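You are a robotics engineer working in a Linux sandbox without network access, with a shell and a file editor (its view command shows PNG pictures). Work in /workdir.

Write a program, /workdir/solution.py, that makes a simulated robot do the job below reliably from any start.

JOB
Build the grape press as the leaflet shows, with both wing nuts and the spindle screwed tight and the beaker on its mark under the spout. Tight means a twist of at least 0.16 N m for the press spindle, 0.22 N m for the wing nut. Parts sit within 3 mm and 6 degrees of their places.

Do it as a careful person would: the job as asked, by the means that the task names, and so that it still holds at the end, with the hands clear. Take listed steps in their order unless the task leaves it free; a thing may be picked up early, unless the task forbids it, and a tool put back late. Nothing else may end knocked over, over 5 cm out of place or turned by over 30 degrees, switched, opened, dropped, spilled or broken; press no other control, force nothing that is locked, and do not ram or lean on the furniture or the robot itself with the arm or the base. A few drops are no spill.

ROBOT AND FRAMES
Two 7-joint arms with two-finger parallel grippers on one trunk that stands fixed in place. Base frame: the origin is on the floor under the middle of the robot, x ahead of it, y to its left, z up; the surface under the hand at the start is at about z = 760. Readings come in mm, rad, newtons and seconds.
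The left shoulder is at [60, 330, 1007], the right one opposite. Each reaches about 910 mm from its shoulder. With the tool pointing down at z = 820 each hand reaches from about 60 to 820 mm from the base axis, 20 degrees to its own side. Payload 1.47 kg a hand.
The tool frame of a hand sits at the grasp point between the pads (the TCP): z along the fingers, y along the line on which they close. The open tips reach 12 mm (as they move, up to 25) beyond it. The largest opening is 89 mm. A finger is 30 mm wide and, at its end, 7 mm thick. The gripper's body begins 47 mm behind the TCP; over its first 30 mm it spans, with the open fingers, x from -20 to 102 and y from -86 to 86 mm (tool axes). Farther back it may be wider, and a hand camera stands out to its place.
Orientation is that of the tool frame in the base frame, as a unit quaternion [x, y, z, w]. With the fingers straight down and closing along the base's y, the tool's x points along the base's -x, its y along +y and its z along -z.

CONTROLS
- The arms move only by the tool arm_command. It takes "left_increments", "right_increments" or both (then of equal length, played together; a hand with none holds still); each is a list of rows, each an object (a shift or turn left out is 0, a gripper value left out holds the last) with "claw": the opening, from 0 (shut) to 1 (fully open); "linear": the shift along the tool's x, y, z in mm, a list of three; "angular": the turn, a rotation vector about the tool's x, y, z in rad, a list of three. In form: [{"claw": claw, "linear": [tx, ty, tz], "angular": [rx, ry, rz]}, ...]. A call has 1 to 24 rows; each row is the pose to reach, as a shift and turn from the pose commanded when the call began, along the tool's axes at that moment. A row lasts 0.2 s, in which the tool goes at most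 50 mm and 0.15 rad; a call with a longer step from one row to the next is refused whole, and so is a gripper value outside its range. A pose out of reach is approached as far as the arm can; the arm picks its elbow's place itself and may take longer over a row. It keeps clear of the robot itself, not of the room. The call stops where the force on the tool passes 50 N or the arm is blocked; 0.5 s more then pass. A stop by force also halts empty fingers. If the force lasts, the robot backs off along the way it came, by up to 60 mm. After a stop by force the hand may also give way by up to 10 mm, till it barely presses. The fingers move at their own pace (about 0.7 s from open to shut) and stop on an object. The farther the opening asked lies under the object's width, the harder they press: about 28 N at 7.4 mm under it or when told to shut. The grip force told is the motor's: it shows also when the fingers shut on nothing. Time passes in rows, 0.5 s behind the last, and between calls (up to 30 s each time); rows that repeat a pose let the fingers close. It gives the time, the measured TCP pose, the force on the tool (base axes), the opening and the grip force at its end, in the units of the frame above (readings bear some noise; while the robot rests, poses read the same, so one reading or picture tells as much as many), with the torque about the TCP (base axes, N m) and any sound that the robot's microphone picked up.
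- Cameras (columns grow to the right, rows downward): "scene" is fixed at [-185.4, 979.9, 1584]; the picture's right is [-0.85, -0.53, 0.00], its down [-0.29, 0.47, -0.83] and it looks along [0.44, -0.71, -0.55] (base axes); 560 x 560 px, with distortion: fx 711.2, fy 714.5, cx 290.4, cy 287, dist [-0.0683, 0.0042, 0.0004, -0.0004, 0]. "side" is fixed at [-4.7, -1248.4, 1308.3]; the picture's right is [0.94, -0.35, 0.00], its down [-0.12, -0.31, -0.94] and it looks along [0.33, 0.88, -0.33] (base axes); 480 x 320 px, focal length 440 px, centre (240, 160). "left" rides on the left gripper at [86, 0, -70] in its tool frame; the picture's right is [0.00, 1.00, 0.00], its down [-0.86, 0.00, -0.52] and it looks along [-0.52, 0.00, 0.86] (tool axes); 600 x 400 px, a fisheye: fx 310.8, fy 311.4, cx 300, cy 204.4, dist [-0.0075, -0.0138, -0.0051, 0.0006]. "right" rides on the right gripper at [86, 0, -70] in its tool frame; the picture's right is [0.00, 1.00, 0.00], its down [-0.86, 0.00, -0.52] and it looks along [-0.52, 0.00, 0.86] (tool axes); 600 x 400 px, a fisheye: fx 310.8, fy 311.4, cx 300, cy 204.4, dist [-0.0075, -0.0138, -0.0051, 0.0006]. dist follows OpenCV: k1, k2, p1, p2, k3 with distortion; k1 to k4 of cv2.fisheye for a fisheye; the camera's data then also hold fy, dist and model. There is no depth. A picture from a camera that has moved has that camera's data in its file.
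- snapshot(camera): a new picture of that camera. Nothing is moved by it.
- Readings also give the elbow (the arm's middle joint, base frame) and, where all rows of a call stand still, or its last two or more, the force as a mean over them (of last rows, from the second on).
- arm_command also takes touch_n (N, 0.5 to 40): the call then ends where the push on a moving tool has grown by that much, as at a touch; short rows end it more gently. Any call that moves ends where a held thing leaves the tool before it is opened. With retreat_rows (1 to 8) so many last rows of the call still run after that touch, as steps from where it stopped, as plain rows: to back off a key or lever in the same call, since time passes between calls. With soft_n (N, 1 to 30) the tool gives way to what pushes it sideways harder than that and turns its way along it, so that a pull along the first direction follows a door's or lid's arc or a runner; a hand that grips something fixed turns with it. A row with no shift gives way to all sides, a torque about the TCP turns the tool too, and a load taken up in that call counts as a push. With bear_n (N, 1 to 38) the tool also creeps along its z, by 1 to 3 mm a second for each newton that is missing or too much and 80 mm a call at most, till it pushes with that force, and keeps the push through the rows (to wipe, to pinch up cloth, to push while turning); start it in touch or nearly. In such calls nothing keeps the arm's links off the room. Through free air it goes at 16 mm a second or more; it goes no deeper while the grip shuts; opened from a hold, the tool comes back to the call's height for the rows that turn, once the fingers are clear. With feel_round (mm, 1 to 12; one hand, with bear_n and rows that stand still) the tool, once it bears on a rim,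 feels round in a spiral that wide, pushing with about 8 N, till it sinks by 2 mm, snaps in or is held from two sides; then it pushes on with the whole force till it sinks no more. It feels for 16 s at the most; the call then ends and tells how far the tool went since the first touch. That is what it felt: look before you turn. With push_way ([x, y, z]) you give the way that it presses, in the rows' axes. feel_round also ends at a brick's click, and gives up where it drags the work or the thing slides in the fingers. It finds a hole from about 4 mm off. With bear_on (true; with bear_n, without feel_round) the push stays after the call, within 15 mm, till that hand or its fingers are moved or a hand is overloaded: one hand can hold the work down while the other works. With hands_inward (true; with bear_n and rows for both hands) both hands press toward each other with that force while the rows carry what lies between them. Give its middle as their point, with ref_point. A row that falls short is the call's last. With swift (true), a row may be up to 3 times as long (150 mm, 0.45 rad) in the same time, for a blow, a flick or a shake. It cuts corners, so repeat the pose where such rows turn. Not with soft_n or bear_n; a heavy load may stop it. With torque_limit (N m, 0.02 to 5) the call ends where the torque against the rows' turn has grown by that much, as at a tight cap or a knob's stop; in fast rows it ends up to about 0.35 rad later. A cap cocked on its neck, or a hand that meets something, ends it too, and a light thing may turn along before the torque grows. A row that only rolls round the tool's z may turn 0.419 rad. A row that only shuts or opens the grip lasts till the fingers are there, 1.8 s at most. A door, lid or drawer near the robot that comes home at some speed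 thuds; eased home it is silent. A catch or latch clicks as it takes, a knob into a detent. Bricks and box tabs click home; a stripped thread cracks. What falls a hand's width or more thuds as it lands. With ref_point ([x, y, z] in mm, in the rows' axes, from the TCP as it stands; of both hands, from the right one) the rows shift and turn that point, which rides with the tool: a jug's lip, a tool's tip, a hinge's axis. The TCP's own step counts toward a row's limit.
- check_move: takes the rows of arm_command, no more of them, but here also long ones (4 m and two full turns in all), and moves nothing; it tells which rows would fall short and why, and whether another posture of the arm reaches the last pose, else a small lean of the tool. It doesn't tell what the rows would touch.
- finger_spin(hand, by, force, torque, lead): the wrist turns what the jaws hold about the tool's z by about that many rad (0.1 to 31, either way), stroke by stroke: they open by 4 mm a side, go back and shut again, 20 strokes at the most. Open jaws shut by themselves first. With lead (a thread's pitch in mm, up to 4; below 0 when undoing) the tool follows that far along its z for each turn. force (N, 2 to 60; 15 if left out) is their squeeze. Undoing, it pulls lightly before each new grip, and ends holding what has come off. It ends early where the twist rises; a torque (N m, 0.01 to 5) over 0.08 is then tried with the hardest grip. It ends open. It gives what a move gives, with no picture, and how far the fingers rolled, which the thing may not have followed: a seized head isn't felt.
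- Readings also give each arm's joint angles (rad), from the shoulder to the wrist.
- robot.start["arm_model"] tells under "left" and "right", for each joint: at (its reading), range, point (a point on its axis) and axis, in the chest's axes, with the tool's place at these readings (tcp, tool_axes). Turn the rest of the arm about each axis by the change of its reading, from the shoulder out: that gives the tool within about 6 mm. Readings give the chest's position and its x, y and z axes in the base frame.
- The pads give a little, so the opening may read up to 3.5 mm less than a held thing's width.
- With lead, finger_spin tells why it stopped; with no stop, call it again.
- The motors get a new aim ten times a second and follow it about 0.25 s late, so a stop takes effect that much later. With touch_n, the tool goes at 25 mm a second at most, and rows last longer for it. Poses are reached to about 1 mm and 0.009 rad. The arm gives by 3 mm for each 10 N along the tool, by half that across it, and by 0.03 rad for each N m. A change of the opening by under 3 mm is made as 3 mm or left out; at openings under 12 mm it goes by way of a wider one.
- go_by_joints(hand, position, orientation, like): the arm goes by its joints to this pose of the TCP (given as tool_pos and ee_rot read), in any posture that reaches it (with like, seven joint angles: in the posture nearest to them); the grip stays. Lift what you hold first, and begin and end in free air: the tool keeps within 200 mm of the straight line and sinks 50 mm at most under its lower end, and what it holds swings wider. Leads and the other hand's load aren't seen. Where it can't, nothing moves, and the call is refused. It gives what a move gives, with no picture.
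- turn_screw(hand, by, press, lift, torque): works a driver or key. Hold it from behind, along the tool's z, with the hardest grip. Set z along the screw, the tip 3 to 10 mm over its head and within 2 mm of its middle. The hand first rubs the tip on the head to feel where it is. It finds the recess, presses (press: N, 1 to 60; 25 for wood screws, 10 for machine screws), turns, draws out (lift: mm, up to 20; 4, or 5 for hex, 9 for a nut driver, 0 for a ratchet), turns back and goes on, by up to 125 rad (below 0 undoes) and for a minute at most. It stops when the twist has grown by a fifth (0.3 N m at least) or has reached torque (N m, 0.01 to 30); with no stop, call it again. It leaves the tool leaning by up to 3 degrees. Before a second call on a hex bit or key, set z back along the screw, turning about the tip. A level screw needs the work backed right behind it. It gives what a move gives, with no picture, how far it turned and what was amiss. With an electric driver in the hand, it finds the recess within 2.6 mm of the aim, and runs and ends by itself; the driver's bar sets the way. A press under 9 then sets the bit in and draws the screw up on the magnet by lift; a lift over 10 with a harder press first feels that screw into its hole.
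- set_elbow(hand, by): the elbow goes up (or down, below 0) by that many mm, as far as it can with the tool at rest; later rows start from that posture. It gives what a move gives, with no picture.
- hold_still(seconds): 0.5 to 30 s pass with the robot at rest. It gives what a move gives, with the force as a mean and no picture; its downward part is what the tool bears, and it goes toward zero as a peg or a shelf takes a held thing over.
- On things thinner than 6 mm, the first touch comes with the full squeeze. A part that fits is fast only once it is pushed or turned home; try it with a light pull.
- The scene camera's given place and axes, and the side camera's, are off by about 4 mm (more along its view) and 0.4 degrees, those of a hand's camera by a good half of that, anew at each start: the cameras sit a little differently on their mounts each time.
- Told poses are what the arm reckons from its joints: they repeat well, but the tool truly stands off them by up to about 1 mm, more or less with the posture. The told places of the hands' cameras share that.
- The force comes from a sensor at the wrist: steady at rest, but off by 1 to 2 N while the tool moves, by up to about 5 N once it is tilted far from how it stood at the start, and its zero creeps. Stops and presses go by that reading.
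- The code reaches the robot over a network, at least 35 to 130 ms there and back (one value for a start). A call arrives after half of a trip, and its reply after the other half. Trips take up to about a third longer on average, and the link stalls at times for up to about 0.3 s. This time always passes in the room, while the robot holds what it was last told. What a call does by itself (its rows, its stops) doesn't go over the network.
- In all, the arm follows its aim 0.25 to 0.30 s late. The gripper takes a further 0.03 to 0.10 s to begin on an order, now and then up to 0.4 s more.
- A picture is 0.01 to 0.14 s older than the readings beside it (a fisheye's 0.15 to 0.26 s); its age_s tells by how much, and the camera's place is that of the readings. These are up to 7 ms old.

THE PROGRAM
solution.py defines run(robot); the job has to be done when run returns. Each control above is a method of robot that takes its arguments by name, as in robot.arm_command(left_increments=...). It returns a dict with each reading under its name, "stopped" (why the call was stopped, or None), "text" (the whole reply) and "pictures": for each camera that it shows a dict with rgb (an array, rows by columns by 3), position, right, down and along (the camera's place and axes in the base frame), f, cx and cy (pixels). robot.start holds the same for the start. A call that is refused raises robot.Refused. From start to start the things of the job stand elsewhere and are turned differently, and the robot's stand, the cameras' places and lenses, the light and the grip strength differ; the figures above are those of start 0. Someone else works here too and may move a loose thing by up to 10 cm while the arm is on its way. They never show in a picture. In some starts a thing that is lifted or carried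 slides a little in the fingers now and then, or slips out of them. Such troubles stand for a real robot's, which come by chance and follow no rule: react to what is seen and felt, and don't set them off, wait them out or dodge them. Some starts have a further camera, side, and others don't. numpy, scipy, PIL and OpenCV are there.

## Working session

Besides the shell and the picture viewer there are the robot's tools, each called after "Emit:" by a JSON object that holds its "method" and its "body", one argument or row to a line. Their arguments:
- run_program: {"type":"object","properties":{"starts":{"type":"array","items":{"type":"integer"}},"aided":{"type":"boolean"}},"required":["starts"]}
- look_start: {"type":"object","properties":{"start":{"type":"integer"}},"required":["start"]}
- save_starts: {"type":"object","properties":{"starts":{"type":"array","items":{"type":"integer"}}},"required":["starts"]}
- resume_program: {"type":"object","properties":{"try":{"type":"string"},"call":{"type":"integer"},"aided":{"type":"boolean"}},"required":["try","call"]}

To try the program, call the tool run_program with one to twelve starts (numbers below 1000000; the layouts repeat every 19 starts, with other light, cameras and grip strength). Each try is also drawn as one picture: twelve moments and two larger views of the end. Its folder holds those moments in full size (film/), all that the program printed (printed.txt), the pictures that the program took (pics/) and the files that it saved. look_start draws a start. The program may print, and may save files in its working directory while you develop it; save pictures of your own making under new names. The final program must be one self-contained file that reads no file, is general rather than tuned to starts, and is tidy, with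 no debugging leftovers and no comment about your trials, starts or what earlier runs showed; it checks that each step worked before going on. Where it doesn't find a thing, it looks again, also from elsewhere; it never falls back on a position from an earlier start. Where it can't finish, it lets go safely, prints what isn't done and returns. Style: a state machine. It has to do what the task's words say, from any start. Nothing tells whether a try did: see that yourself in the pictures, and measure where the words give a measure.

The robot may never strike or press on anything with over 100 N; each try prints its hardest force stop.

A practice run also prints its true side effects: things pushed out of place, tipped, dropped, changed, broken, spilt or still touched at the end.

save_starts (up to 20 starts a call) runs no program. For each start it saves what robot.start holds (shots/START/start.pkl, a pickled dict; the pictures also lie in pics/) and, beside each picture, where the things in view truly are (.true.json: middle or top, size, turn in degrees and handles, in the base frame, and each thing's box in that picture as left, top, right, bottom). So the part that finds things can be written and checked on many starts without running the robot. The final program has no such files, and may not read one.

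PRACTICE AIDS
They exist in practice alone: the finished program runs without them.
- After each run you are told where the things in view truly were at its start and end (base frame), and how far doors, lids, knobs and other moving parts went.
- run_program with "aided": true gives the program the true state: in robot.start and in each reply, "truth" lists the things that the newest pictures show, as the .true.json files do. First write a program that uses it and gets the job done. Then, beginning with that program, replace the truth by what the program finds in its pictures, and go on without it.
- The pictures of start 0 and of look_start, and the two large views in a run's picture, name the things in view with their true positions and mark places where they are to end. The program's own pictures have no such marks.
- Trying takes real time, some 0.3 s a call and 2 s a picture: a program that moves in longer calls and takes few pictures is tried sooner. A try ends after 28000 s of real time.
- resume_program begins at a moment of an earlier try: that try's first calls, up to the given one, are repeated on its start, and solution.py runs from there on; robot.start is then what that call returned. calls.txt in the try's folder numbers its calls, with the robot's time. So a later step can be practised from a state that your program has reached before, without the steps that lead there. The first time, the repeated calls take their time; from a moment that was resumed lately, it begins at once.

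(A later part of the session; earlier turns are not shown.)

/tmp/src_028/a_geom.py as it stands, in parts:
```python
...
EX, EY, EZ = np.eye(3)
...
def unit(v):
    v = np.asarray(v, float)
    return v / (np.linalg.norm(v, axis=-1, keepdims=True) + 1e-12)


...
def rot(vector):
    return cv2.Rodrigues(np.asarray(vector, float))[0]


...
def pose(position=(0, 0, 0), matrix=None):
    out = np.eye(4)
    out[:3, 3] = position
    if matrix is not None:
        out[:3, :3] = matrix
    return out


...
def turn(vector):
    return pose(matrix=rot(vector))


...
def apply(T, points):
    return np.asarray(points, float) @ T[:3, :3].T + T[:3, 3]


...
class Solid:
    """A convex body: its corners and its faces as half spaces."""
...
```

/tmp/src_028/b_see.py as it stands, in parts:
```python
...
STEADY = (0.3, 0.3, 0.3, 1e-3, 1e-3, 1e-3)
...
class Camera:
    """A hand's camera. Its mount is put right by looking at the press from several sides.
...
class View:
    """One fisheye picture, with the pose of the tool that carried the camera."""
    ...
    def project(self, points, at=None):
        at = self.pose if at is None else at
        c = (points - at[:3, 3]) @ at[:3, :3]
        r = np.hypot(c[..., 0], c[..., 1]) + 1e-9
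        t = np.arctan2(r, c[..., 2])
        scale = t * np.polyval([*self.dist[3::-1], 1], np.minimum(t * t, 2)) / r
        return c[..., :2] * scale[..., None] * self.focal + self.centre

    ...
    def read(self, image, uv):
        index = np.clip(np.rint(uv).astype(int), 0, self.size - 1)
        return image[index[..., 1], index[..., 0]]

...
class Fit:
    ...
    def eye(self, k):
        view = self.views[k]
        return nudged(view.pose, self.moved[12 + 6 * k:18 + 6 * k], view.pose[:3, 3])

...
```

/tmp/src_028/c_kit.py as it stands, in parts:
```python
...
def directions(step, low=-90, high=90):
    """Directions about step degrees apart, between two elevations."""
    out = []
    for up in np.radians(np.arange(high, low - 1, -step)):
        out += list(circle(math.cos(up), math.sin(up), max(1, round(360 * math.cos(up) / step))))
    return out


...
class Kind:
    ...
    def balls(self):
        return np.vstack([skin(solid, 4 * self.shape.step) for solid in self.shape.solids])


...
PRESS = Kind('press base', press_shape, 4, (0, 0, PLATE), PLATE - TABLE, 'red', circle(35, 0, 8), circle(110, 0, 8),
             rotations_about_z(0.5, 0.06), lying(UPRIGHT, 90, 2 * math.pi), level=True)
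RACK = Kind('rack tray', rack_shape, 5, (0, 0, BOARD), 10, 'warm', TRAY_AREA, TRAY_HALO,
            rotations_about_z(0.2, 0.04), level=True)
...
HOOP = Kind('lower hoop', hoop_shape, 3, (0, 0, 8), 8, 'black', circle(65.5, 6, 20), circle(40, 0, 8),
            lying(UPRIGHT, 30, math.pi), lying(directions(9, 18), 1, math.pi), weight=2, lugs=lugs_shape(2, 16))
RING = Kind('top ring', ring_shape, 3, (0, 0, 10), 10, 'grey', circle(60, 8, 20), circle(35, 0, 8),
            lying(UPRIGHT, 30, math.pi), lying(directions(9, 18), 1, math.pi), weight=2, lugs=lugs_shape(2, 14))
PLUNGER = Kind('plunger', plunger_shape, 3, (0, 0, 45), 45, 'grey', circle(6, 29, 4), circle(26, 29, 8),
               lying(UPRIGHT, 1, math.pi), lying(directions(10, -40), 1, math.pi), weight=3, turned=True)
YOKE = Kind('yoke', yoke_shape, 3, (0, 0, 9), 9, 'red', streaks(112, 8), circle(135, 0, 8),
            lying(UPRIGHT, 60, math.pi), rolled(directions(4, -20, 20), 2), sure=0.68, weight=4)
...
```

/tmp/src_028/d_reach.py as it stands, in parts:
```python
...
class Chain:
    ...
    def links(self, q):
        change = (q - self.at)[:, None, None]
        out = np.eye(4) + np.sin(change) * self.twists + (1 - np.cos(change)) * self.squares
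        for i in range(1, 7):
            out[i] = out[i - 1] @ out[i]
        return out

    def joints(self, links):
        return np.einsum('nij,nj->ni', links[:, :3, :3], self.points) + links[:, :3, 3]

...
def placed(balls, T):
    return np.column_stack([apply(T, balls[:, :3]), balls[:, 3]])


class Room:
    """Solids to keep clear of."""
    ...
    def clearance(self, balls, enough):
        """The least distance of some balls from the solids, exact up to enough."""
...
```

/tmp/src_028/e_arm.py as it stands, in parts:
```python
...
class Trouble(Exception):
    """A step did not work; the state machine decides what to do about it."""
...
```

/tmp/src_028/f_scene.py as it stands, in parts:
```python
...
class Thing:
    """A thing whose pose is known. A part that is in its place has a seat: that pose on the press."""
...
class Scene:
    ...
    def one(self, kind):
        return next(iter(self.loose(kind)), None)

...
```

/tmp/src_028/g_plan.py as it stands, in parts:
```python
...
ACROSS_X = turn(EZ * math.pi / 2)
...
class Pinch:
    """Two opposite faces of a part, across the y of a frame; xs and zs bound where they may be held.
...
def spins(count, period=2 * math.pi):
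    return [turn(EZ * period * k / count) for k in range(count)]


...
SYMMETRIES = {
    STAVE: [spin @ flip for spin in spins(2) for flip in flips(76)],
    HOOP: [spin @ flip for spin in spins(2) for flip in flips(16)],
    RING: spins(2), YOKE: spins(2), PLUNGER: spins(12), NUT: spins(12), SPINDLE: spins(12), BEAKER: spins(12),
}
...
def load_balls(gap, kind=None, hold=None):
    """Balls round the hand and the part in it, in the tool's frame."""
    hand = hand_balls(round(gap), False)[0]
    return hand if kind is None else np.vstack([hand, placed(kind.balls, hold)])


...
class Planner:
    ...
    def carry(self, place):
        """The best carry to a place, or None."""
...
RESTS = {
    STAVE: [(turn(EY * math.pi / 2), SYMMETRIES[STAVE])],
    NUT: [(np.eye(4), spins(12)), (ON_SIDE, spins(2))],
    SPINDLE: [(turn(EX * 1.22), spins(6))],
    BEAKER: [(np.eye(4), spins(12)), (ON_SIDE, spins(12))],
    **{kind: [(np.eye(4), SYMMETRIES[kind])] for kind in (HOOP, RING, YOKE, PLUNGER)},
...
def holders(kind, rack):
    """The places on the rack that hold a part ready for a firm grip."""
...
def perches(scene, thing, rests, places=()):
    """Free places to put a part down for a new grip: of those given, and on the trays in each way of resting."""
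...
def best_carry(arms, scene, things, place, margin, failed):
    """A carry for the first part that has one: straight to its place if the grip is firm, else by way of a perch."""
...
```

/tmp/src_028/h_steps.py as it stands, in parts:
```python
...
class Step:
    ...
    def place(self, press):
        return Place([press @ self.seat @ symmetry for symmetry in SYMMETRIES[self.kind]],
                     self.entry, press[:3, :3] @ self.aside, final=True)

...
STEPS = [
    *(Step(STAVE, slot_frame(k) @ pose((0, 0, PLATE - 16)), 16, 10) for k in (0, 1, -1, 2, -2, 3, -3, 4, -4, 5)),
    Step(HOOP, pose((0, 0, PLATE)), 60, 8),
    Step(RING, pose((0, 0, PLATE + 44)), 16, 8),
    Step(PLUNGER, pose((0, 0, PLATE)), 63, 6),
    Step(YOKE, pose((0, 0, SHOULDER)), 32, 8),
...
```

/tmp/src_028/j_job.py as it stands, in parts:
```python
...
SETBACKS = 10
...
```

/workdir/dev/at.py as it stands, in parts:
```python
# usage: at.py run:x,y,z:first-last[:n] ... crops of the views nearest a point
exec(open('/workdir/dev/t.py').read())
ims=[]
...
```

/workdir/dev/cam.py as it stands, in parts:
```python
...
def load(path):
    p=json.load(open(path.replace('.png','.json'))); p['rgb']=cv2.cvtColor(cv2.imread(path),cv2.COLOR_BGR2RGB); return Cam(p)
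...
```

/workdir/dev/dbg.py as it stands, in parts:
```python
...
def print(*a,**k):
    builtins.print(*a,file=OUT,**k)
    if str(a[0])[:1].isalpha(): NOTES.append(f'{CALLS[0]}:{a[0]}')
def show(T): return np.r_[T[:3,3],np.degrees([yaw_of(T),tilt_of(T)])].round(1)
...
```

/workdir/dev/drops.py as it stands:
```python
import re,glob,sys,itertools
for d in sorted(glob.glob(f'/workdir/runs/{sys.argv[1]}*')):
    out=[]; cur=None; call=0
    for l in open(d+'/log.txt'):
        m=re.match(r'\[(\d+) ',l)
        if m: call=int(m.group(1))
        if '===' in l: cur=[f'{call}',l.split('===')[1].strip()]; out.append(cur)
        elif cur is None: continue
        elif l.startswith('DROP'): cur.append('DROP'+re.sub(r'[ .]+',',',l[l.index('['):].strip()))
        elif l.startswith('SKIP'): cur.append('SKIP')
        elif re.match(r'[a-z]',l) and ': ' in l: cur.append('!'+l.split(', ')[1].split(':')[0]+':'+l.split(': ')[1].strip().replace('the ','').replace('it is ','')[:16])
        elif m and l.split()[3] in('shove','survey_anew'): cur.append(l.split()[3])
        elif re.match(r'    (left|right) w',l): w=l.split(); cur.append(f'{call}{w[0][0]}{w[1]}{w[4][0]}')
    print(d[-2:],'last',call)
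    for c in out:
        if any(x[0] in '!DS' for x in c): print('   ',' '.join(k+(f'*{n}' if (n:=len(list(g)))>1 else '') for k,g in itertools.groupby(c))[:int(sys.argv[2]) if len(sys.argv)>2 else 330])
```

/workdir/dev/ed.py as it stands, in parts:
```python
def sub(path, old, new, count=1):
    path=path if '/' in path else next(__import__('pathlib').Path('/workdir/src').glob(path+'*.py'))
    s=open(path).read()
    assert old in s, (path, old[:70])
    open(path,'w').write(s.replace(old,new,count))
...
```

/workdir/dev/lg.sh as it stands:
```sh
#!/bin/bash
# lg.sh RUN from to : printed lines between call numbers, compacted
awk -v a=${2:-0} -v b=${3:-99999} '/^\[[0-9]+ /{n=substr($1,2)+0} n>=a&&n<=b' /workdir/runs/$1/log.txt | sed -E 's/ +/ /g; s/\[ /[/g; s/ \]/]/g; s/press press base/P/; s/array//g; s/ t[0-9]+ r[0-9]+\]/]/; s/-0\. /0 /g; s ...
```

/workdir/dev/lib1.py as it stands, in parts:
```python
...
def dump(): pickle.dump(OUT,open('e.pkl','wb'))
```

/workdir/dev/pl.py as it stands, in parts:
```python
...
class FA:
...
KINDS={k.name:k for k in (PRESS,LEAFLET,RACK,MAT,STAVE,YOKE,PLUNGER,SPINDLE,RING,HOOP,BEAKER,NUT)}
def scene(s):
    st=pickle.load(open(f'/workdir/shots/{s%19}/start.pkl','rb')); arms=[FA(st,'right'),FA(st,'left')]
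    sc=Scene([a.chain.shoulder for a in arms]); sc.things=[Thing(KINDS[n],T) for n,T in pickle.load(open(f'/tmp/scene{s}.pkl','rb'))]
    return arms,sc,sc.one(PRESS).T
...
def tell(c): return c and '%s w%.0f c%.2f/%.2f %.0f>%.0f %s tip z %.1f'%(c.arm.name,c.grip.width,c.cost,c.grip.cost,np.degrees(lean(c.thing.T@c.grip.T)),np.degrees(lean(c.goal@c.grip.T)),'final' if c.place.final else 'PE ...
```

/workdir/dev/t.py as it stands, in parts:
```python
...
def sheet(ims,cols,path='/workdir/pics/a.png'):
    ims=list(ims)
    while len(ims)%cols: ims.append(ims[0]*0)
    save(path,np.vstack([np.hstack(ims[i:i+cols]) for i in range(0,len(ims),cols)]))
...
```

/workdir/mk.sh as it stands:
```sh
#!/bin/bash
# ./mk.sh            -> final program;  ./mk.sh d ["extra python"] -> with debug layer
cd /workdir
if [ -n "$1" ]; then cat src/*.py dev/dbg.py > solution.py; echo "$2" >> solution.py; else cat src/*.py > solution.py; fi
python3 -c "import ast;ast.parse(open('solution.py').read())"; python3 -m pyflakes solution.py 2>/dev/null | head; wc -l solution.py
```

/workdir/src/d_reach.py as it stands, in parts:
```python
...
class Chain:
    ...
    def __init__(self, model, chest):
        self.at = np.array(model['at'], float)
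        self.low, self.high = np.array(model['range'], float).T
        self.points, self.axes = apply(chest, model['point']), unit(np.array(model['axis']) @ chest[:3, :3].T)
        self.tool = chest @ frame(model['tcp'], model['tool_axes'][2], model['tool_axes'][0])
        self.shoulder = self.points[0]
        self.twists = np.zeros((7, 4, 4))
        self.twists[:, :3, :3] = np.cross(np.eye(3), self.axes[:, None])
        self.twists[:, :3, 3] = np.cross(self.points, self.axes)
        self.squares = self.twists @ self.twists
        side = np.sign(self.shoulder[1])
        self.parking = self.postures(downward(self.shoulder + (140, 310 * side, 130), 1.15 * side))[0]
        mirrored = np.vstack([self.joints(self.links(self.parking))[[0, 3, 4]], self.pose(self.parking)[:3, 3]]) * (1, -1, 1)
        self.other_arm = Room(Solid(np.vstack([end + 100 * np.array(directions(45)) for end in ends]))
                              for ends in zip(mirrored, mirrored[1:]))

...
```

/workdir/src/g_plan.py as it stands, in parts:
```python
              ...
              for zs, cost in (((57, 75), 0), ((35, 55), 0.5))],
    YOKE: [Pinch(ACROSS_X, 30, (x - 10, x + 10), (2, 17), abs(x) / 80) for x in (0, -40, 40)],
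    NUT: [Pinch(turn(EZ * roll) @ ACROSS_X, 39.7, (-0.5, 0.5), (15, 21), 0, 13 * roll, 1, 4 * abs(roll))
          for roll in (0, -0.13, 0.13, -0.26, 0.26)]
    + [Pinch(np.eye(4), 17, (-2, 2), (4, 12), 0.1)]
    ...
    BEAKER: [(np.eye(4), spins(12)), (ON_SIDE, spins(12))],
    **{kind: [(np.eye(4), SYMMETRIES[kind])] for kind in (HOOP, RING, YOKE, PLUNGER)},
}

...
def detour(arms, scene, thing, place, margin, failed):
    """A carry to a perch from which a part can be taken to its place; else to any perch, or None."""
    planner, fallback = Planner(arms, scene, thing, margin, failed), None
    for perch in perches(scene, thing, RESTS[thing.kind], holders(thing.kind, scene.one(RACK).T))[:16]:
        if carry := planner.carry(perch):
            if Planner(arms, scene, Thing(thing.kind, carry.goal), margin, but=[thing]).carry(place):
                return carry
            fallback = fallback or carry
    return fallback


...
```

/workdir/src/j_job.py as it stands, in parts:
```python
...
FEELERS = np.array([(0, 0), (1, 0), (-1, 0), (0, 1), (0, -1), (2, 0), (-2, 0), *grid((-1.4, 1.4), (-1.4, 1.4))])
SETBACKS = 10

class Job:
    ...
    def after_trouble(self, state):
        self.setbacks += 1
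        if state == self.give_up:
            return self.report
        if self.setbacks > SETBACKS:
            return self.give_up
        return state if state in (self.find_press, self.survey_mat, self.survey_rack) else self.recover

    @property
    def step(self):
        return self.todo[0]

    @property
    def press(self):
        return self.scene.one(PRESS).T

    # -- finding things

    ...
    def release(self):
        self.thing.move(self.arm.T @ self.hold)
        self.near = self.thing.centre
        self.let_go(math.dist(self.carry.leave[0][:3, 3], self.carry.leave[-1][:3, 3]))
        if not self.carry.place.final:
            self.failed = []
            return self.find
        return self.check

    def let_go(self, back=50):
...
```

View /workdir/pics/a.png

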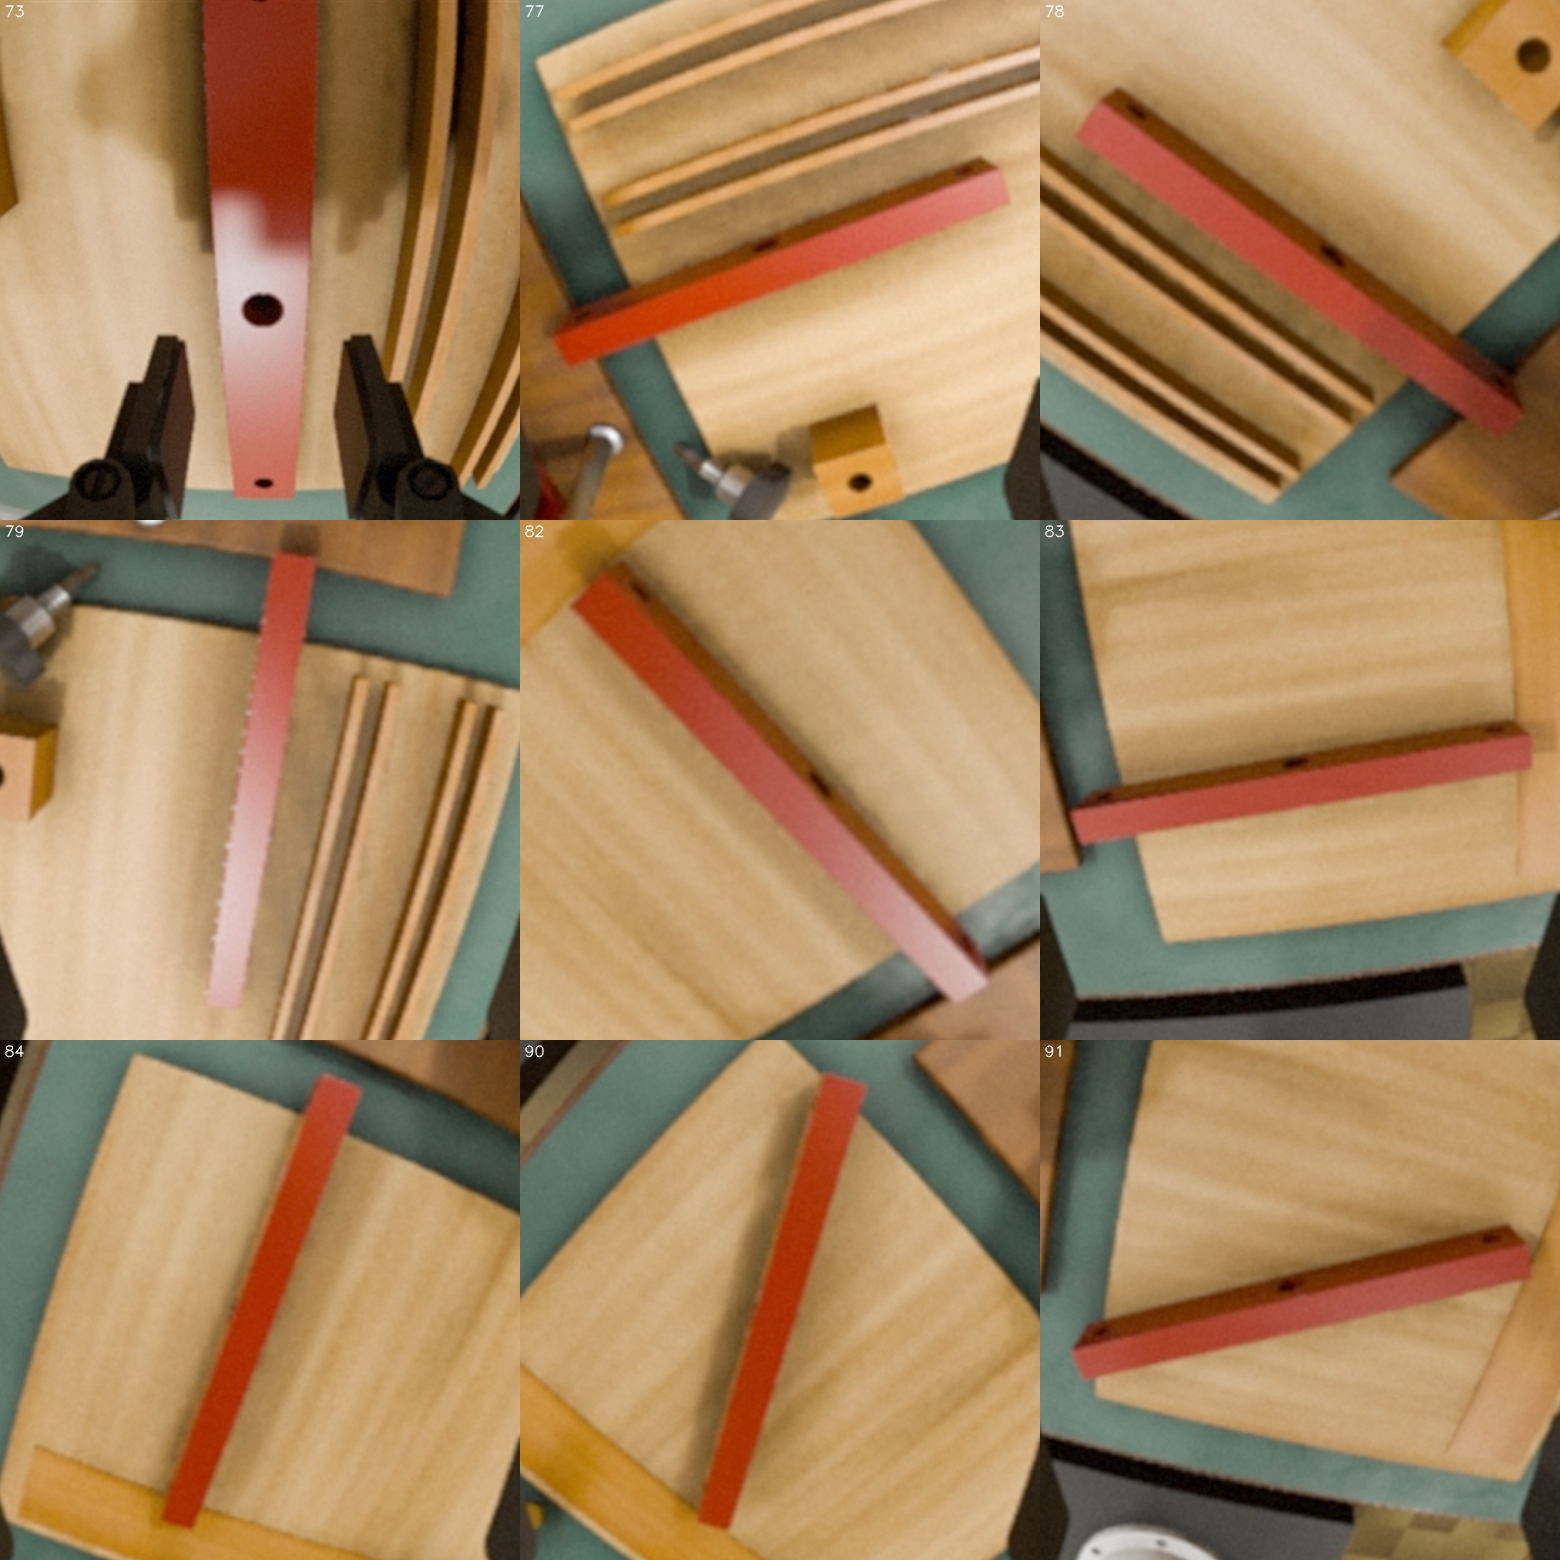

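```bash
cd /workdir; cat > /tmp/y2.py <<'E'
exec(open('/workdir/dev/t.py').read())
D=pickle.load(open('/workdir/runs/028_start108/log.pkl','rb'))
def V(n):
    v=D['views'][n]; c=Camera(STEADY); c.mount=v['mount']; p=dict(v['picture']); p['rgb']=cv2.imdecode(p['rgb'],1); return View(p,c,v['tool'],v['gap'])
# best triples: both faces seen
out=[]
for f in D['fits']:
    if f[1]=='yoke' and f[0]=='rec' and len(f[2])==3 and abs(f[4][2,2])<0.1:
        T=f[4]; c=apply(T,(0,0,9)); s=[]
        for n in f[2]:
            v=D['views'][n]; eye=(v['tool']@v['mount'])[:3,3]; s.append(unit(eye-c)@T[:3,2])
        out.append((min(max(s),-min(s)),f,s))
out.sort(key=lambda o:-o[0]); ims=[]
for m,f,s in out[:6]:
    T=f[4]
    for n,z in ((f[2][int(np.argmax(s))],18),(f[2][int(np.argmin(s))],0)):
        v=V(n); ys,xs=np.meshgrid(np.arange(-120,120,0.3),np.arange(-20,20,0.3))
        P=apply(T,np.column_stack([xs.ravel(),ys.ravel(),np.full(xs.size,z)])); uv=v.project(P).reshape(*xs.shape,2).astype(np.float32)
        im=cv2.remap((255*(v.rgb/255.)**0.6).astype(np.uint8),uv[...,0],uv[...,1],cv2.INTER_CUBIC); cv2.putText(im,f'{n} z{z} {m:.2f}',(4,16),0,0.5,(255,255,255),1); ims.append(im)
sheet(ims,2)
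E
OPENBLAS_NUM_THREADS=1 timeout -s INT 200 python3 /tmp/y2.py; grep -l 'DROP yoke' runs/*/log.txt | head -20
```

```text
runs/024_start59/log.txt
runs/024_start61/log.txt
runs/024_start64/log.txt
runs/024_start68/log.txt
runs/025_start71/log.txt
runs/025_start72/log.txt
runs/025_start75/log.txt
runs/025_start76/log.txt
runs/025_start78/log.txt
runs/025_start79/log.txt
runs/026_start70/log.txt
runs/026_start82/log.txt
runs/026_start86/log.txt
runs/026_start88/log.txt
```

View /workdir/pics/a.png

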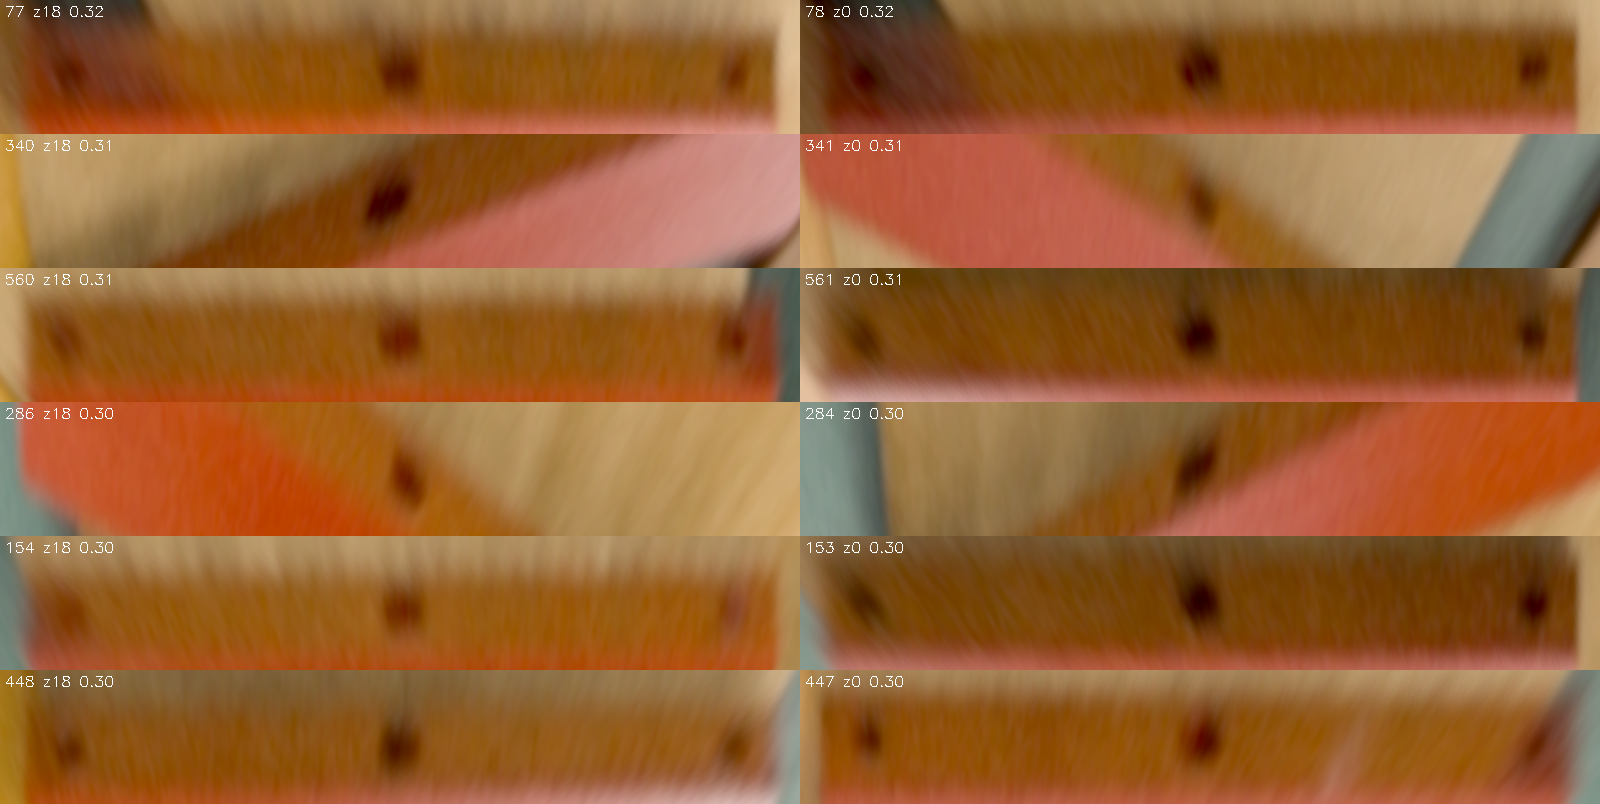

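```bash
cd /workdir; for r in 024 025 026; do python3 dev/drops.py $r 420 | awk '/^[0-9]/{s=$1; y=0} /yoke.*DROP/{y=1} y&&/yoke|spindle/{print "'$r'",s,$0}'; done; for d in $(grep -l 'DROP yoke' runs/*/log.txt); do echo $d $(grep 'closely yoke' $d | head -2 | sed -E 's/.*array//' | tr -d '\n' | cut -c1-120) $(grep '^Not done\|is built' $d); done
```

```text
024 59     1570 13 yoke 1570rw30f !approach:not where it was 1589rw72P !grasp:fingers met some 1614rw72P !grasp:fingers met some 1643rw72P !grasp:fingers met some 1662rw72P !grasp:fingers met some 1682rw72P !grasp:fingers met some 1711rw72P !grasp:fingers met some 1730rw72P DROP[,-82,227,1009,] !transport:injected 1756lw30f
024 61     2257 13 yoke 2257rw30f DROP[-78,275,901,] !transport:injected 2283rw30f
024 61     3024 16 spindle 3024rw52f DROP[-35,159,965,] !transport:injected 3049rw52P 3082rw52f
024 64     1031 13 yoke 1031lw30f !approach:not where it was 1047lw30f DROP[-27,351,873,] !transport:injected 1071rw30f
024 64     1717 16 spindle 1717lw52f DROP[,-5,17,1038,] !transport:injected 1767lw52f
024 68     981 13 yoke 981rw30f DROP[-79,250,887,] !transport:injected 1009rw30f !grasp:fingers met some 1028lw30f !grasp:fingers met some 1061rw30f !grasp:fingers met some 1081lw30f
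025 71     438 13 yoke 438rw30f DROP[,15,113,1028,] !transport:injected
025 71     536 16 spindle 536lw52f DROP[235,250,882,] !transport:injected
025 72     453 13 yoke 453rw30f DROP[,15,176,1016,] !transport:injected
025 72     549 16 spindle 549lw10f !approach:not where it was
025 75     569 13 yoke 569rw30f DROP[-59,307,973,] !transport:injected
025 75     680 16 spindle 680lw52f !approach:left arm was sto
025 76     466 13 yoke 466rw30f DROP[-60,291,908,] !transport:injected
025 76     544 16 spindle 544lw52f !approach:not where it was
025 78     458 13 yoke 458rw30f DROP[,0,-0,1021,] !transport:injected
025 78     524 16 spindle 524rw52f DROP[,35,184,974,] !transport:injected
025 79     473 13 yoke 473rw30f DROP[-37,299,950,] !transport:injected
025 79     567 16 spindle 567rw52f !grasp:fingers met some
026 70     724 13 yoke 724rw30f DROP[-61,289,950,] !transport:injected 749lw30f
026 70     1112 16 spindle 1112lw52f DROP[,-13,-7,1037,] !transport:injected 1150rw52f
026 82     619 13 yoke 619lw30f DROP[,-10,238,1007,] !transport:injected 654lw70P 696rw70P shove 766rw30f
026 82     1132 16 spindle 1132lw52f DROP[142,174,911,] !transport:injected 1167lw52f
026 86     514 13 yoke 514rw30f DROP[,4,17,1022,] !transport:injected 550rw30f
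026 86     1034 16 spindle 1034lw52f !take_head:its head is not  !screw:thread does not *10 SKIP
026 88     402 13 yoke 402rw30f DROP[-27,274,958,] !transport:injected 426rw30f
runs/024_start59/log.txt
runs/024_start61/log.txt The grape press is built.
runs/024_start64/log.txt The grape press is built.
runs/024_start68/log.txt Not done: beaker
runs/025_start71/log.txt The grape press is built.
runs/025_start72/log.txt The grape press is built.
runs/025_start75/log.txt The grape press is built.
runs/025_start76/log.txt The grape press is built.
runs/025_start78/log.txt The grape press is built.
runs/025_start79/log.txt The grape press is built.
runs/026_start70/log.txt The grape press is built.
runs/026_start82/log.txt ([ 0.03, -0. , -1. ]))([ 0.01, 0. , -1. ])) The grape press is built.
runs/026_start86/log.txt ([-0.01, -0.01, 1. ])) The grape press is built.
runs/026_start88/log.txt Not done: beaker
```

```bash
cd /workdir; bash dev/lg.sh 026_start86 514 580 | cut -c1-330; bash dev/lg.sh 026_start86 1034 1130 | cut -c1-420; python3 dev/grips.py 020,021,022,023,027,028 | grep -v "'yoke', [256][0-9]"
```

```text
[514] seated 
[514] next_step === 13 yoke
[514] plan  | right w30 c0.29/0.23 0>0 final [443. 120. 779.]
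[514] approach  | rec yoke v[85] m0.86 e219 d[-0.4 0.4 -0.4 0 0 -0.]
[521] grasp  | feel free [-0.2 0.2 0.3] F[-0.1 0.2 -0.3] | shut 30.0 F[-0.1 0.1 -0.4] | load [-0.2 0.2 -3.3] |DROP yoke u0.74 [4. 17. 1022.] | shut 0.0 F[-0.1 -0.1 -0.4] |yoke, transport: injected
[529] recover 
[531] find  | rec yoke v[86, 87, 88] m0.19 e-394 d[-1.2 3.4 1.3 -2. 5.6 0.4] | closely yoke v[86, 87, 88] 21.7s (0.83, 930, ([532.4, -144.1, 904.2]), ([-0.01, -0.01, 1.])) | rec yoke v[89, 90, 91] m0.79 e926 d[-0.6 0.3 -0.1 -0.4 1.5 -0.]
[550] plan  | right w30 c0.34/0.07 1>0 final [532. -144. 904.]
[550] approach  | rec yoke v[92] m0.84 e207 d[-0.3 0.9 0 0 0 -0.]
[554] grasp  | feel free [0.2 -0.3 -0.1] F[-0.3 0.2 -0.3] | shut 30.0 F[-0.3 0.1 -0.4] | load [0.1 0.1 -3.2]
[559] transport 
[561] align  | hand yoke v93 m0.77 d[-0.1 0.1 -0.4 0 0 -0.] | P v[93] m0.50 e195 d[-0.4 0.3 0 0 0 -0.1]
[563] seat  | feel free [-0.3 0.5 2.1] F[1. 1.3 -0.3]
[567] release 
[569] check  | P v[94] m0.50 e283 d[0 -0.3 0 0 0 0.] | rec yoke v[94] m0.79 e174 d[0.2 -0.3 -0.1 -0.1 -0.1 -0.] | off [-0.3 0.3 -0.5 0 -0.1 -0.]
[571] seated 
[571] next_step === 14 wing nut
[571] plan 
[571] shove  | shut 0.0 F[-0.1 0.2 -0.3] | feel free [0.3 -1. 0.5] F[-0.4 0.1 -0.5]
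[580] find  | rec wing nut v[95, 96, 97] m0.26 e-82 d[0.9 1.4 -1.2 15.9 2.9 -3.9] | closely wing nut v[95, 96, 97] 18.9s (0.69, 182, ([525. , -628.6, 768.3]), ([0.09, 0.99, -0.05])) | rec wing nut v[98, 99, 100] m0.68 e179 d[0.2 0 -0.5 1.1 -0.2 -0.1]

[1034] next_step === 16 spindle
[1034] plan  | left w52 c1.31/0.21 17>60 final [582. 26. 796.]
[1034] approach  | rec spindle v[153] m0.50 e26 d[-1.4 0.9 0 0 0 -0.]
[1041] grasp  | feel free [0.1 -0.8 -0.3] F[-0.8 2. 0.3] | feel free [0.3 -0.9 -0.3] F[-0.8 2.1 0.2] | shut 51.2 F[-0.8 2.2 0.2] | load [-0.2 0.2 -1.4]
[1047] transport  | refused 1049 go_by_joints it found no way there; nothing moved
[1052] align  | hand spindle v154 m0.68 d[-0.2 0.2 0.5 -0.8 -0.7 1.3] | P v[154] m0.62 e255 d[1.4 0.6 0.4 0 0. 0.5]
[1054] seat  | feel free [-1. 0 -0.4] F[-3.7 2.6 -2.]
[1058] release 
[1060] check  | P v[155] m0.54 e361 d[0.7 -0.1 0.3 0 0 -0.3] | rec spindle v[155] m0.16 e-32 d[0.8 0.1 -0.3 -0.1 0.2 1.8] | P v[156, 157] m0.52 e931 d[-2.3 -0.3 -0.7 0 0.1 -0.1] | rec spindle v[156, 157] m0.56 e56 d[0.2 -0.1 -3.4 0.2 1.1 5.2] | off [0 -0.3 0 0.3 1.2 0.]
[1070] seated 
[1070] take_head  | P v[158] m0.50 e312 d[-0.6 -0.8 -0.4 0 0. -0.1] | refit spindle v[158] m0.22 e-29 d[0 0 0 0. 0 -0.3] |spindle, take_head: its head is not where it was
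[1077] recover 
[1077] find  | rec spindle v[159, 160, 161] m0.79 e202 d[0. 1.1 1.1 -0.6 -2. -3.7]
[1087] seated 
[1087] take_head  | P v[162] m0.49 e281 d[-0.6 0.4 -0.3 0 0. -0.] | refit spindle v[162] m0.86 e81 d[0. 0.1 -1. 0.2 0.1 0.4] | feel free [-0.2 -0.1 -0.4] F[-0.8 -0.1 0.]
[1094] screw  | shut 51.6 F[-0.7 -0.1 0.1] | stroke True z982.1 roll 2.09 F[0. 2.6 0.] M0.00 gap51.6 | shut 51.6 F[-0.9 0.2 -0.2] | stroke True z983.5 roll 2.09 F[-1.3 0.4 3.7] M0.02 gap51.6 | shut 51.2 F[-0.7 0.1 -0.1] | stroke True z983.4 roll 2.08 F[-0.5 1.4 3.1] M0.01 gap51.2 | shut 51.6 F[-0.8 0.1 0.] | stroke True z983.0 roll 2.08 F[-1.7 0.7 3.2] M0.02 gap51.6 |spindle, screw: the thread does not take
[1110] recover 
[1112] find  | rec spindle v[163, 164, 165] m0.75 e182 d[-0.3 0.3 1.3 -0.4 -2.2 -0.7]
[1122] seated 
[1122] take_head  | P v[166] m0.55 e460 d[-0.1 0.4 0 0 0 -0.] | refit spindle v[166] m0.74 e60 d[-0.1 -0.5 -0.3 0.5 0.2 -0.1] | feel free [-0.3 -0.6 -0.7] F[-0.6 0 0.3]
[1129] screw  | shut 51.6 F[-0.8 -0.1 0.1] | stroke True z983.2 roll 2.08 F[1. 1.6 2.8] M0.00 gap51.6 | shut 51.2 F[-0.6 -0.1 0.] | stroke True z983.3 roll 2.09 F[-0.8 1. 3.] M0.03 gap51.2 | shut 51.6 F[-1.1 -0.1 2.5] | stroke True z983.6 roll 2.09 F[-0.3 0.7 3.3] M0.00 gap51.6 | shut 51.6 F[-1.3 0 -0.1] | stroke True z983.2 roll 2.09 F[-0.3 0.5 2.9] M0.03 gap51.6 | shut 51.2 F[-0.9 0.1 0.] | stroke True z983.5 roll 
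('beaker', 48) {'ok': 41}
('lower hoop', 7) {'ok': 45, 'transport:was stopped on its way': 1, 'grasp:ingers did not take it': 10, 'align:shifted in the fingers': 1}
('plunger', 24) {'ok': 45, 'transport:was stopped on its way': 2}
('spindle', 16) {'ok': 6}
('spindle', 52) {'ok': 35, 'transport:was stopped on its way': 1, 'check:it does not sit right': 2}
('stave', 9) {'ok': 478, 'transport:was stopped on its way': 4, 'check:it does not sit right': 2}
('stave', 28) {'ok': 2}
('top ring', 7) {'ok': 44, 'check:it does not sit right': 1, 'transport:was stopped on its way': 1, 'grasp:t has left the fingers': 2}
('wing nut', 17) {'ok': 2}
('wing nut', 22) {'grasp:t has left the fingers': 3, 'ok': 58, 'align:t has left the fingers': 3, 'grasp:ingers did not take it': 2, 'transport:was stopped on its way': 1}
('wing nut', 40) {'ok': 101, 'transport:was stopped on its way': 2, 'grasp:ingers did not take it': 10, 'seat:t has left the fingers': 2}
('yoke', 19) {'ok': 3}
('yoke', 30) {'ok': 44, 'transport:was stopped on its way': 2}
('yoke', 31) {'ok': 1}
```

```bash
cd /workdir; cat > /tmp/o1.py <<'E'
exec(open('/workdir/dev/pl.py').read())
for run,calls in (('028_start116',(298,)),('028_start108',(591,592,621,622))):
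    D=pickle.load(open(f'/workdir/runs/{run}/log.pkl','rb')); st=next(iter(D['ck'].values()))['start']; L=FA(st,'left').chain; R=FA(st,'right').chain
    tr={c:r for c,n,k,r in D['trace'] if r}
    for c in calls:
        r=tr[c]; q=np.array(r['left_joint angles']); qr=np.array(r['right_joint angles'])
        print(run,c,'tool',np.array(r['left_tool_pos']),'q',q,'elbow',r['left_elbow'])
        print('  left joints',L.joints(L.links(q))[[0,3,4,6]].round(0).tolist()); print('  right joints',R.joints(R.links(qr))[[0,3,4,6]].round(0).tolist())
        b=L.balls(q); h=placed(load_balls(r['left_finger_gap']),L.pose(q))
        print('  arm',[round(L.other_arm.clearance(x[None],300)) for x in b],'hand',[round(Room([s]).clearance(h,300)) for s in L.other_arm.solids])
        fx=Room(Scene([L.shoulder,R.shoulder]).fixtures[1:]); print('  column',round(fx.clearance(b,300)),round(fx.clearance(h,300)))
    del D
E
OPENBLAS_NUM_THREADS=1 timeout -s INT 300 python3 /tmp/o1.py; cat /tmp/w6.py
```

```text
028_start116 298 tool [ 223.6 -283.3  931.2] q [1.18 0.79 0.11 0.98 0.13 1.52 0.93] elbow [149.1, 100.8, 1175.0]
  left joints [[60.0, 330.0, 1007.0], [149.0, 101.0, 1175.0], [260.0, -232.0, 1182.0], [260.0, -295.0, 1076.0]]
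  right joints [[60.0, -330.0, 1007.0], [26.0, -263.0, 1295.0], [169.0, -571.0, 1384.0], [201.0, -640.0, 1287.0]]
  arm [233, 181, 128, 76, 65, 60, 49, 98, 77, 73, 75] hand [28, 117, 185]
  column 66 47
028_start108 591 tool [ 259.8 -310.9  989.4] q [ 1.23  0.83  0.09  0.77 -0.06  1.55  2.34] elbow [140.0, 92.0, 1166.0]
  left joints [[60.0, 330.0, 1007.0], [140.0, 92.0, 1166.0], [239.0, -238.0, 1236.0], [260.0, -311.0, 1139.0]]
  right joints [[60.0, -330.0, 1007.0], [26.0, -262.0, 1295.0], [167.0, -571.0, 1383.0], [199.0, -640.0, 1286.0]]
  arm [222, 167, 112, 58, 45, 38, 27, 77, 55, 51, 70] hand [24, 69, 156]
  column 75 40
028_start108 592 tool [ 260.2 -311.2  987.3] q [ 1.23  0.83  0.09  0.77 -0.06  1.54  2.34] elbow [140.3, 92.1, 1167.2]
  left joints [[60.0, 330.0, 1007.0], [139.0, 92.0, 1167.0], [239.0, -238.0, 1235.0], [259.0, -311.0, 1138.0]]
  right joints [[60.0, -330.0, 1007.0], [26.0, -262.0, 1295.0], [167.0, -571.0, 1383.0], [199.0, -640.0, 1286.0]]
  arm [222, 167, 113, 58, 45, 38, 27, 77, 55, 51, 70] hand [24, 69, 156]
  column 75 40
028_start108 621 tool [ 263.3 -308.7  988.6] q [ 1.24  0.82  0.05  0.78 -0.04  1.55  2.32] elbow [138.9, 91.9, 1168.1]
  left joints [[60.0, 330.0, 1007.0], [138.0, 92.0, 1168.0], [241.0, -237.0, 1235.0], [263.0, -309.0, 1138.0]]
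  right joints [[60.0, -330.0, 1007.0], [25.0, -264.0, 1295.0], [168.0, -572.0, 1384.0], [200.0, -641.0, 1286.0]]
  arm [222, 167, 113, 58, 46, 40, 29, 79, 57, 54, 72] hand [24, 73, 158]
  column 76 41
028_start108 622 tool [ 262.7 -309.8  985.8] q [ 1.24  0.82  0.05  0.79 -0.04  1.54  2.33] elbow [138.0, 92.2, 1168.0]
  left joints [[60.0, 330.0, 1007.0], [138.0, 92.0, 1168.0], [240.0, -238.0, 1232.0], [262.0, -311.0, 1135.0]]
  right joints [[60.0, -330.0, 1007.0], [25.0, -264.0, 1295.0], [168.0, -572.0, 1384.0], [200.0, -641.0, 1286.0]]
  arm [222, 167, 112, 58, 45, 39, 28, 78, 56, 52, 71] hand [22, 72, 157]
  column 75 40
exec(open('/workdir/dev/pl.py').read())
ims=[]
for run in sys.argv[1].split(','):
  D=pickle.load(open(f'/workdir/runs/{run}/log.pkl','rb'))
  for call,d in D['ck'].items():
    if d['state']!='plan': continue
    arms,sc,th,step=checkpoint(run,call)
    if step.kind is STAVE and d['todo'] not in(18,13,9): continue
    P=sc.one(PRESS).T; loose=sorted(sc.loose(step.kind),key=lambda t:math.dist(t.centre,P[:3,3]))
    c=best_carry(arms,sc,[th] if th else loose,step.place(P),0.3,[])
    if not c: continue
    arm=c.arm; arm.aim=shifted(c.lift[0],20*EZ); arm.q=arm.chain.follow([c.approach[0],arm.aim],c.q_pick)[-1]
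    balls=load_balls(c.grip.width,step.kind,inv(c.grip.T)); t=time.time()
    w=Pilot(arms,sc).low_way(arm,c.lower[-1],c.q_place,balls,sc.room(c.thing)); t=time.time()-t
    if w:
        p=np.array([apply(inv(P)@T@inv(c.grip.T),step.kind.middle) for T in w]); path=arm.chain.follow(w,arm.q)
        print(call,step.kind.name,tell(c)[:-12],'%.1fs n%d'%(t,len(w)),'drift %.2f'%np.abs(path[-1]-c.q_place).max(),' '.join('%.0f,%.0f,%.0f'%tuple(x) for x in p[np.linspace(0,len(p)-1,6).astype(int)]))
    else: print(call,step.kind.name,tell(c)[:-12],'%.1fs'%t,'NONE',(c.q_place-arm.q).round(1))
```

```bash
cd /workdir; cat dev/ed.py; cat > /tmp/e1.py <<'E'
exec(open('/workdir/dev/ed.py').read())
sub('d_',"""        mirrored = np.vstack([self.joints(self.links(self.parking))[[0, 3, 4]], self.pose(self.parking)[:3, 3]]) * (1, -1, 1)
        self.other_arm = Room(Solid(np.vstack([end + 100 * np.array(directions(45)) for end in ends]))
""","""        parked = np.vstack([self.joints(self.links(self.parking))[[0, 3, 4]], self.pose(self.parking)[:3, 3]])
        mirrored = parked * (1, -1, 1)
        self.other_arm = Room(Solid(np.vstack([end + 120 * np.array(directions(45)) for end in ends]))
""")
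sub('g_',"""    YOKE: [Pinch(ACROSS_X, 30, (x - 10, x + 10), (2, 17), abs(x) / 80) for x in (0, -40, 40)],
""","""    YOKE: [Pinch(ACROSS_X, 30, (x - 10, x + 10), (2, 17), abs(x) / 80) for x in (0, -40, 40)]
    + [Pinch(pose((x, 0, 9), rot(EX * math.pi / 2)), 18, (-4, 4), (-10, 10), 0.5) for x in (-10, 10)],
""")
sub('g_',"""    **{kind: [(np.eye(4), SYMMETRIES[kind])] for kind in (HOOP, RING, YOKE, PLUNGER)},
""","""    YOKE: [(np.eye(4), spins(2)), (turn(EY * 0.82), spins(2))],  # Let go on an edge, it tips onto its broad face.
    **{kind: [(np.eye(4), SYMMETRIES[kind])] for kind in (HOOP, RING, PLUNGER)},
""")
sub('g_',"""    for perch in perches(scene, thing, RESTS[thing.kind], holders(thing.kind, scene.one(RACK).T))[:16]:
""","""    for perch in perches(scene, thing, RESTS[thing.kind], holders(thing.kind, scene.one(RACK).T))[:20]:
""")
sub('j_',"""        if not self.carry.place.final:
            self.failed = []
            return self.find
""","""        if not self.carry.place.final:
            self.failed = []
            self.count_setback('it does not come into a good grip')
            return self.find
""")
sub('j_',"""        self.setbacks += 1
        if self.setbacks > SETBACKS:
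            raise Trouble('it does not get tight')
        self.roll_back""","""        self.count_setback('it does not get tight')
        self.roll_back""")
sub('j_',"""    @property
    def step(self):""","""    def count_setback(self, complaint):
        self.setbacks += 1
        if self.setbacks > SETBACKS:
            raise Trouble(complaint)

    @property
    def step(self):""")
sub('j_',"SETBACKS = 10","SETBACKS = 13")
E
python3 /tmp/e1.py; cat > /tmp/y3.py <<'E'
exec(open('/workdir/dev/pl.py').read())
D=pickle.load(open('/workdir/runs/028_start108/log.pkl','rb')); ck=D['ck']; del D; pickle.dump(ck,open('/tmp/ck108.pkl','wb'))
E
python3 /tmp/y3.py; cat > /tmp/y4.py <<'E'
exec(open('/workdir/dev/pl.py').read())
CK=pickle.load(open('/tmp/ck108.pkl','rb'))
def cp(d):
    st=d['start']; arms=[FA(st,'right'),FA(st,'left')]
    sc=Scene([a.chain.shoulder for a in arms]); sc.things=[Thing(KINDS[n],T) for n,T,_ in d['things']]
    for t,(_,_,seat) in zip(sc.things,d['things']): t.seat=seat
    return arms,sc,(None if d['thing'] is None else sc.things[d['thing']]),STEPS[len(STEPS)-d['todo']]
for call in (465,498,545,583,661,708):
    arms,sc,th,step=cp(CK[call]); t=time.time()
    c=best_carry(arms,sc,[th],step.place(sc.one(PRESS).T),0.3,[])
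    print(call,show(th.T),'%.1fs'%(time.time()-t),tell(c),c and show(c.goal))
E
OPENBLAS_NUM_THREADS=1 timeout -s INT 400 python3 /tmp/y4.py
```

```text
def sub(path, old, new, count=1):
    path=path if '/' in path else next(__import__('pathlib').Path('/workdir/src').glob(path+'*.py'))
    s=open(path).read()
    assert old in s, (path, old[:70])
    open(path,'w').write(s.replace(old,new,count))
def cut(path, start, end, new):
    path=next(__import__('pathlib').Path('/workdir/src').glob(path+'*.py'))
    s=open(path).read(); i=s.index(start); j=s.index(end,i) if end else len(s)
    open(path,'w').write(s[:i]+new+s[j:])
465 [389.09 110.31 785.8   78.4   89.91] 11.3s right w18 c1.56/0.10 30>51 PERCH tip z 790.6 [ 336.2  -370.56  780.8   180.     46.98]
498 [ 352.91 -369.24  784.9  -179.15   90.71] 10.6s right w18 c2.06/0.17 45>59 PERCH tip z 791.9 [ 336.2  -370.56  780.8   180.     46.98]
545 [ 350.75 -366.08  784.5    38.89   89.58] 10.7s right w18 c1.56/0.10 30>51 PERCH tip z 789.3 [ 336.2  -370.56  780.8   180.     46.98]
583 [ 346.42 -379.93  782.6   -16.1    89.84] 7.7s right w18 c1.13/0.08 15>45 PERCH tip z 787.3 [ 339.49 -376.26  780.8  -120.     46.98]
661 [ 351.76 -371.77  784.94  -31.95   89.14] 9.6s right w18 c3.39/0.91 60>69 PERCH tip z 802.2 [ 346.07 -376.26  780.8   -60.     46.98]
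708 [ 346.81 -363.44  784.78   65.42   89.  ] 10.1s right w18 c2.34/0.17 45>59 PERCH tip z 792.0 [ 336.2  -370.56  780.8   180.     46.98]
```

```bash
cd /workdir; ./mk.sh d "RESUME=('028_start108',445)"; sed -n 440,448p runs/028_start108/calls.txt
```

```text
2563 solution.py
440 707.9 s arm_command
441 708.9 s arm_command
442 710.5 s arm_command
443 712.4 s arm_command
444 713.6 s arm_command
445 714.4 s arm_command
446 715.2 s arm_command
447 716.5 s go_by_joints
448 717.7 s arm_command
```

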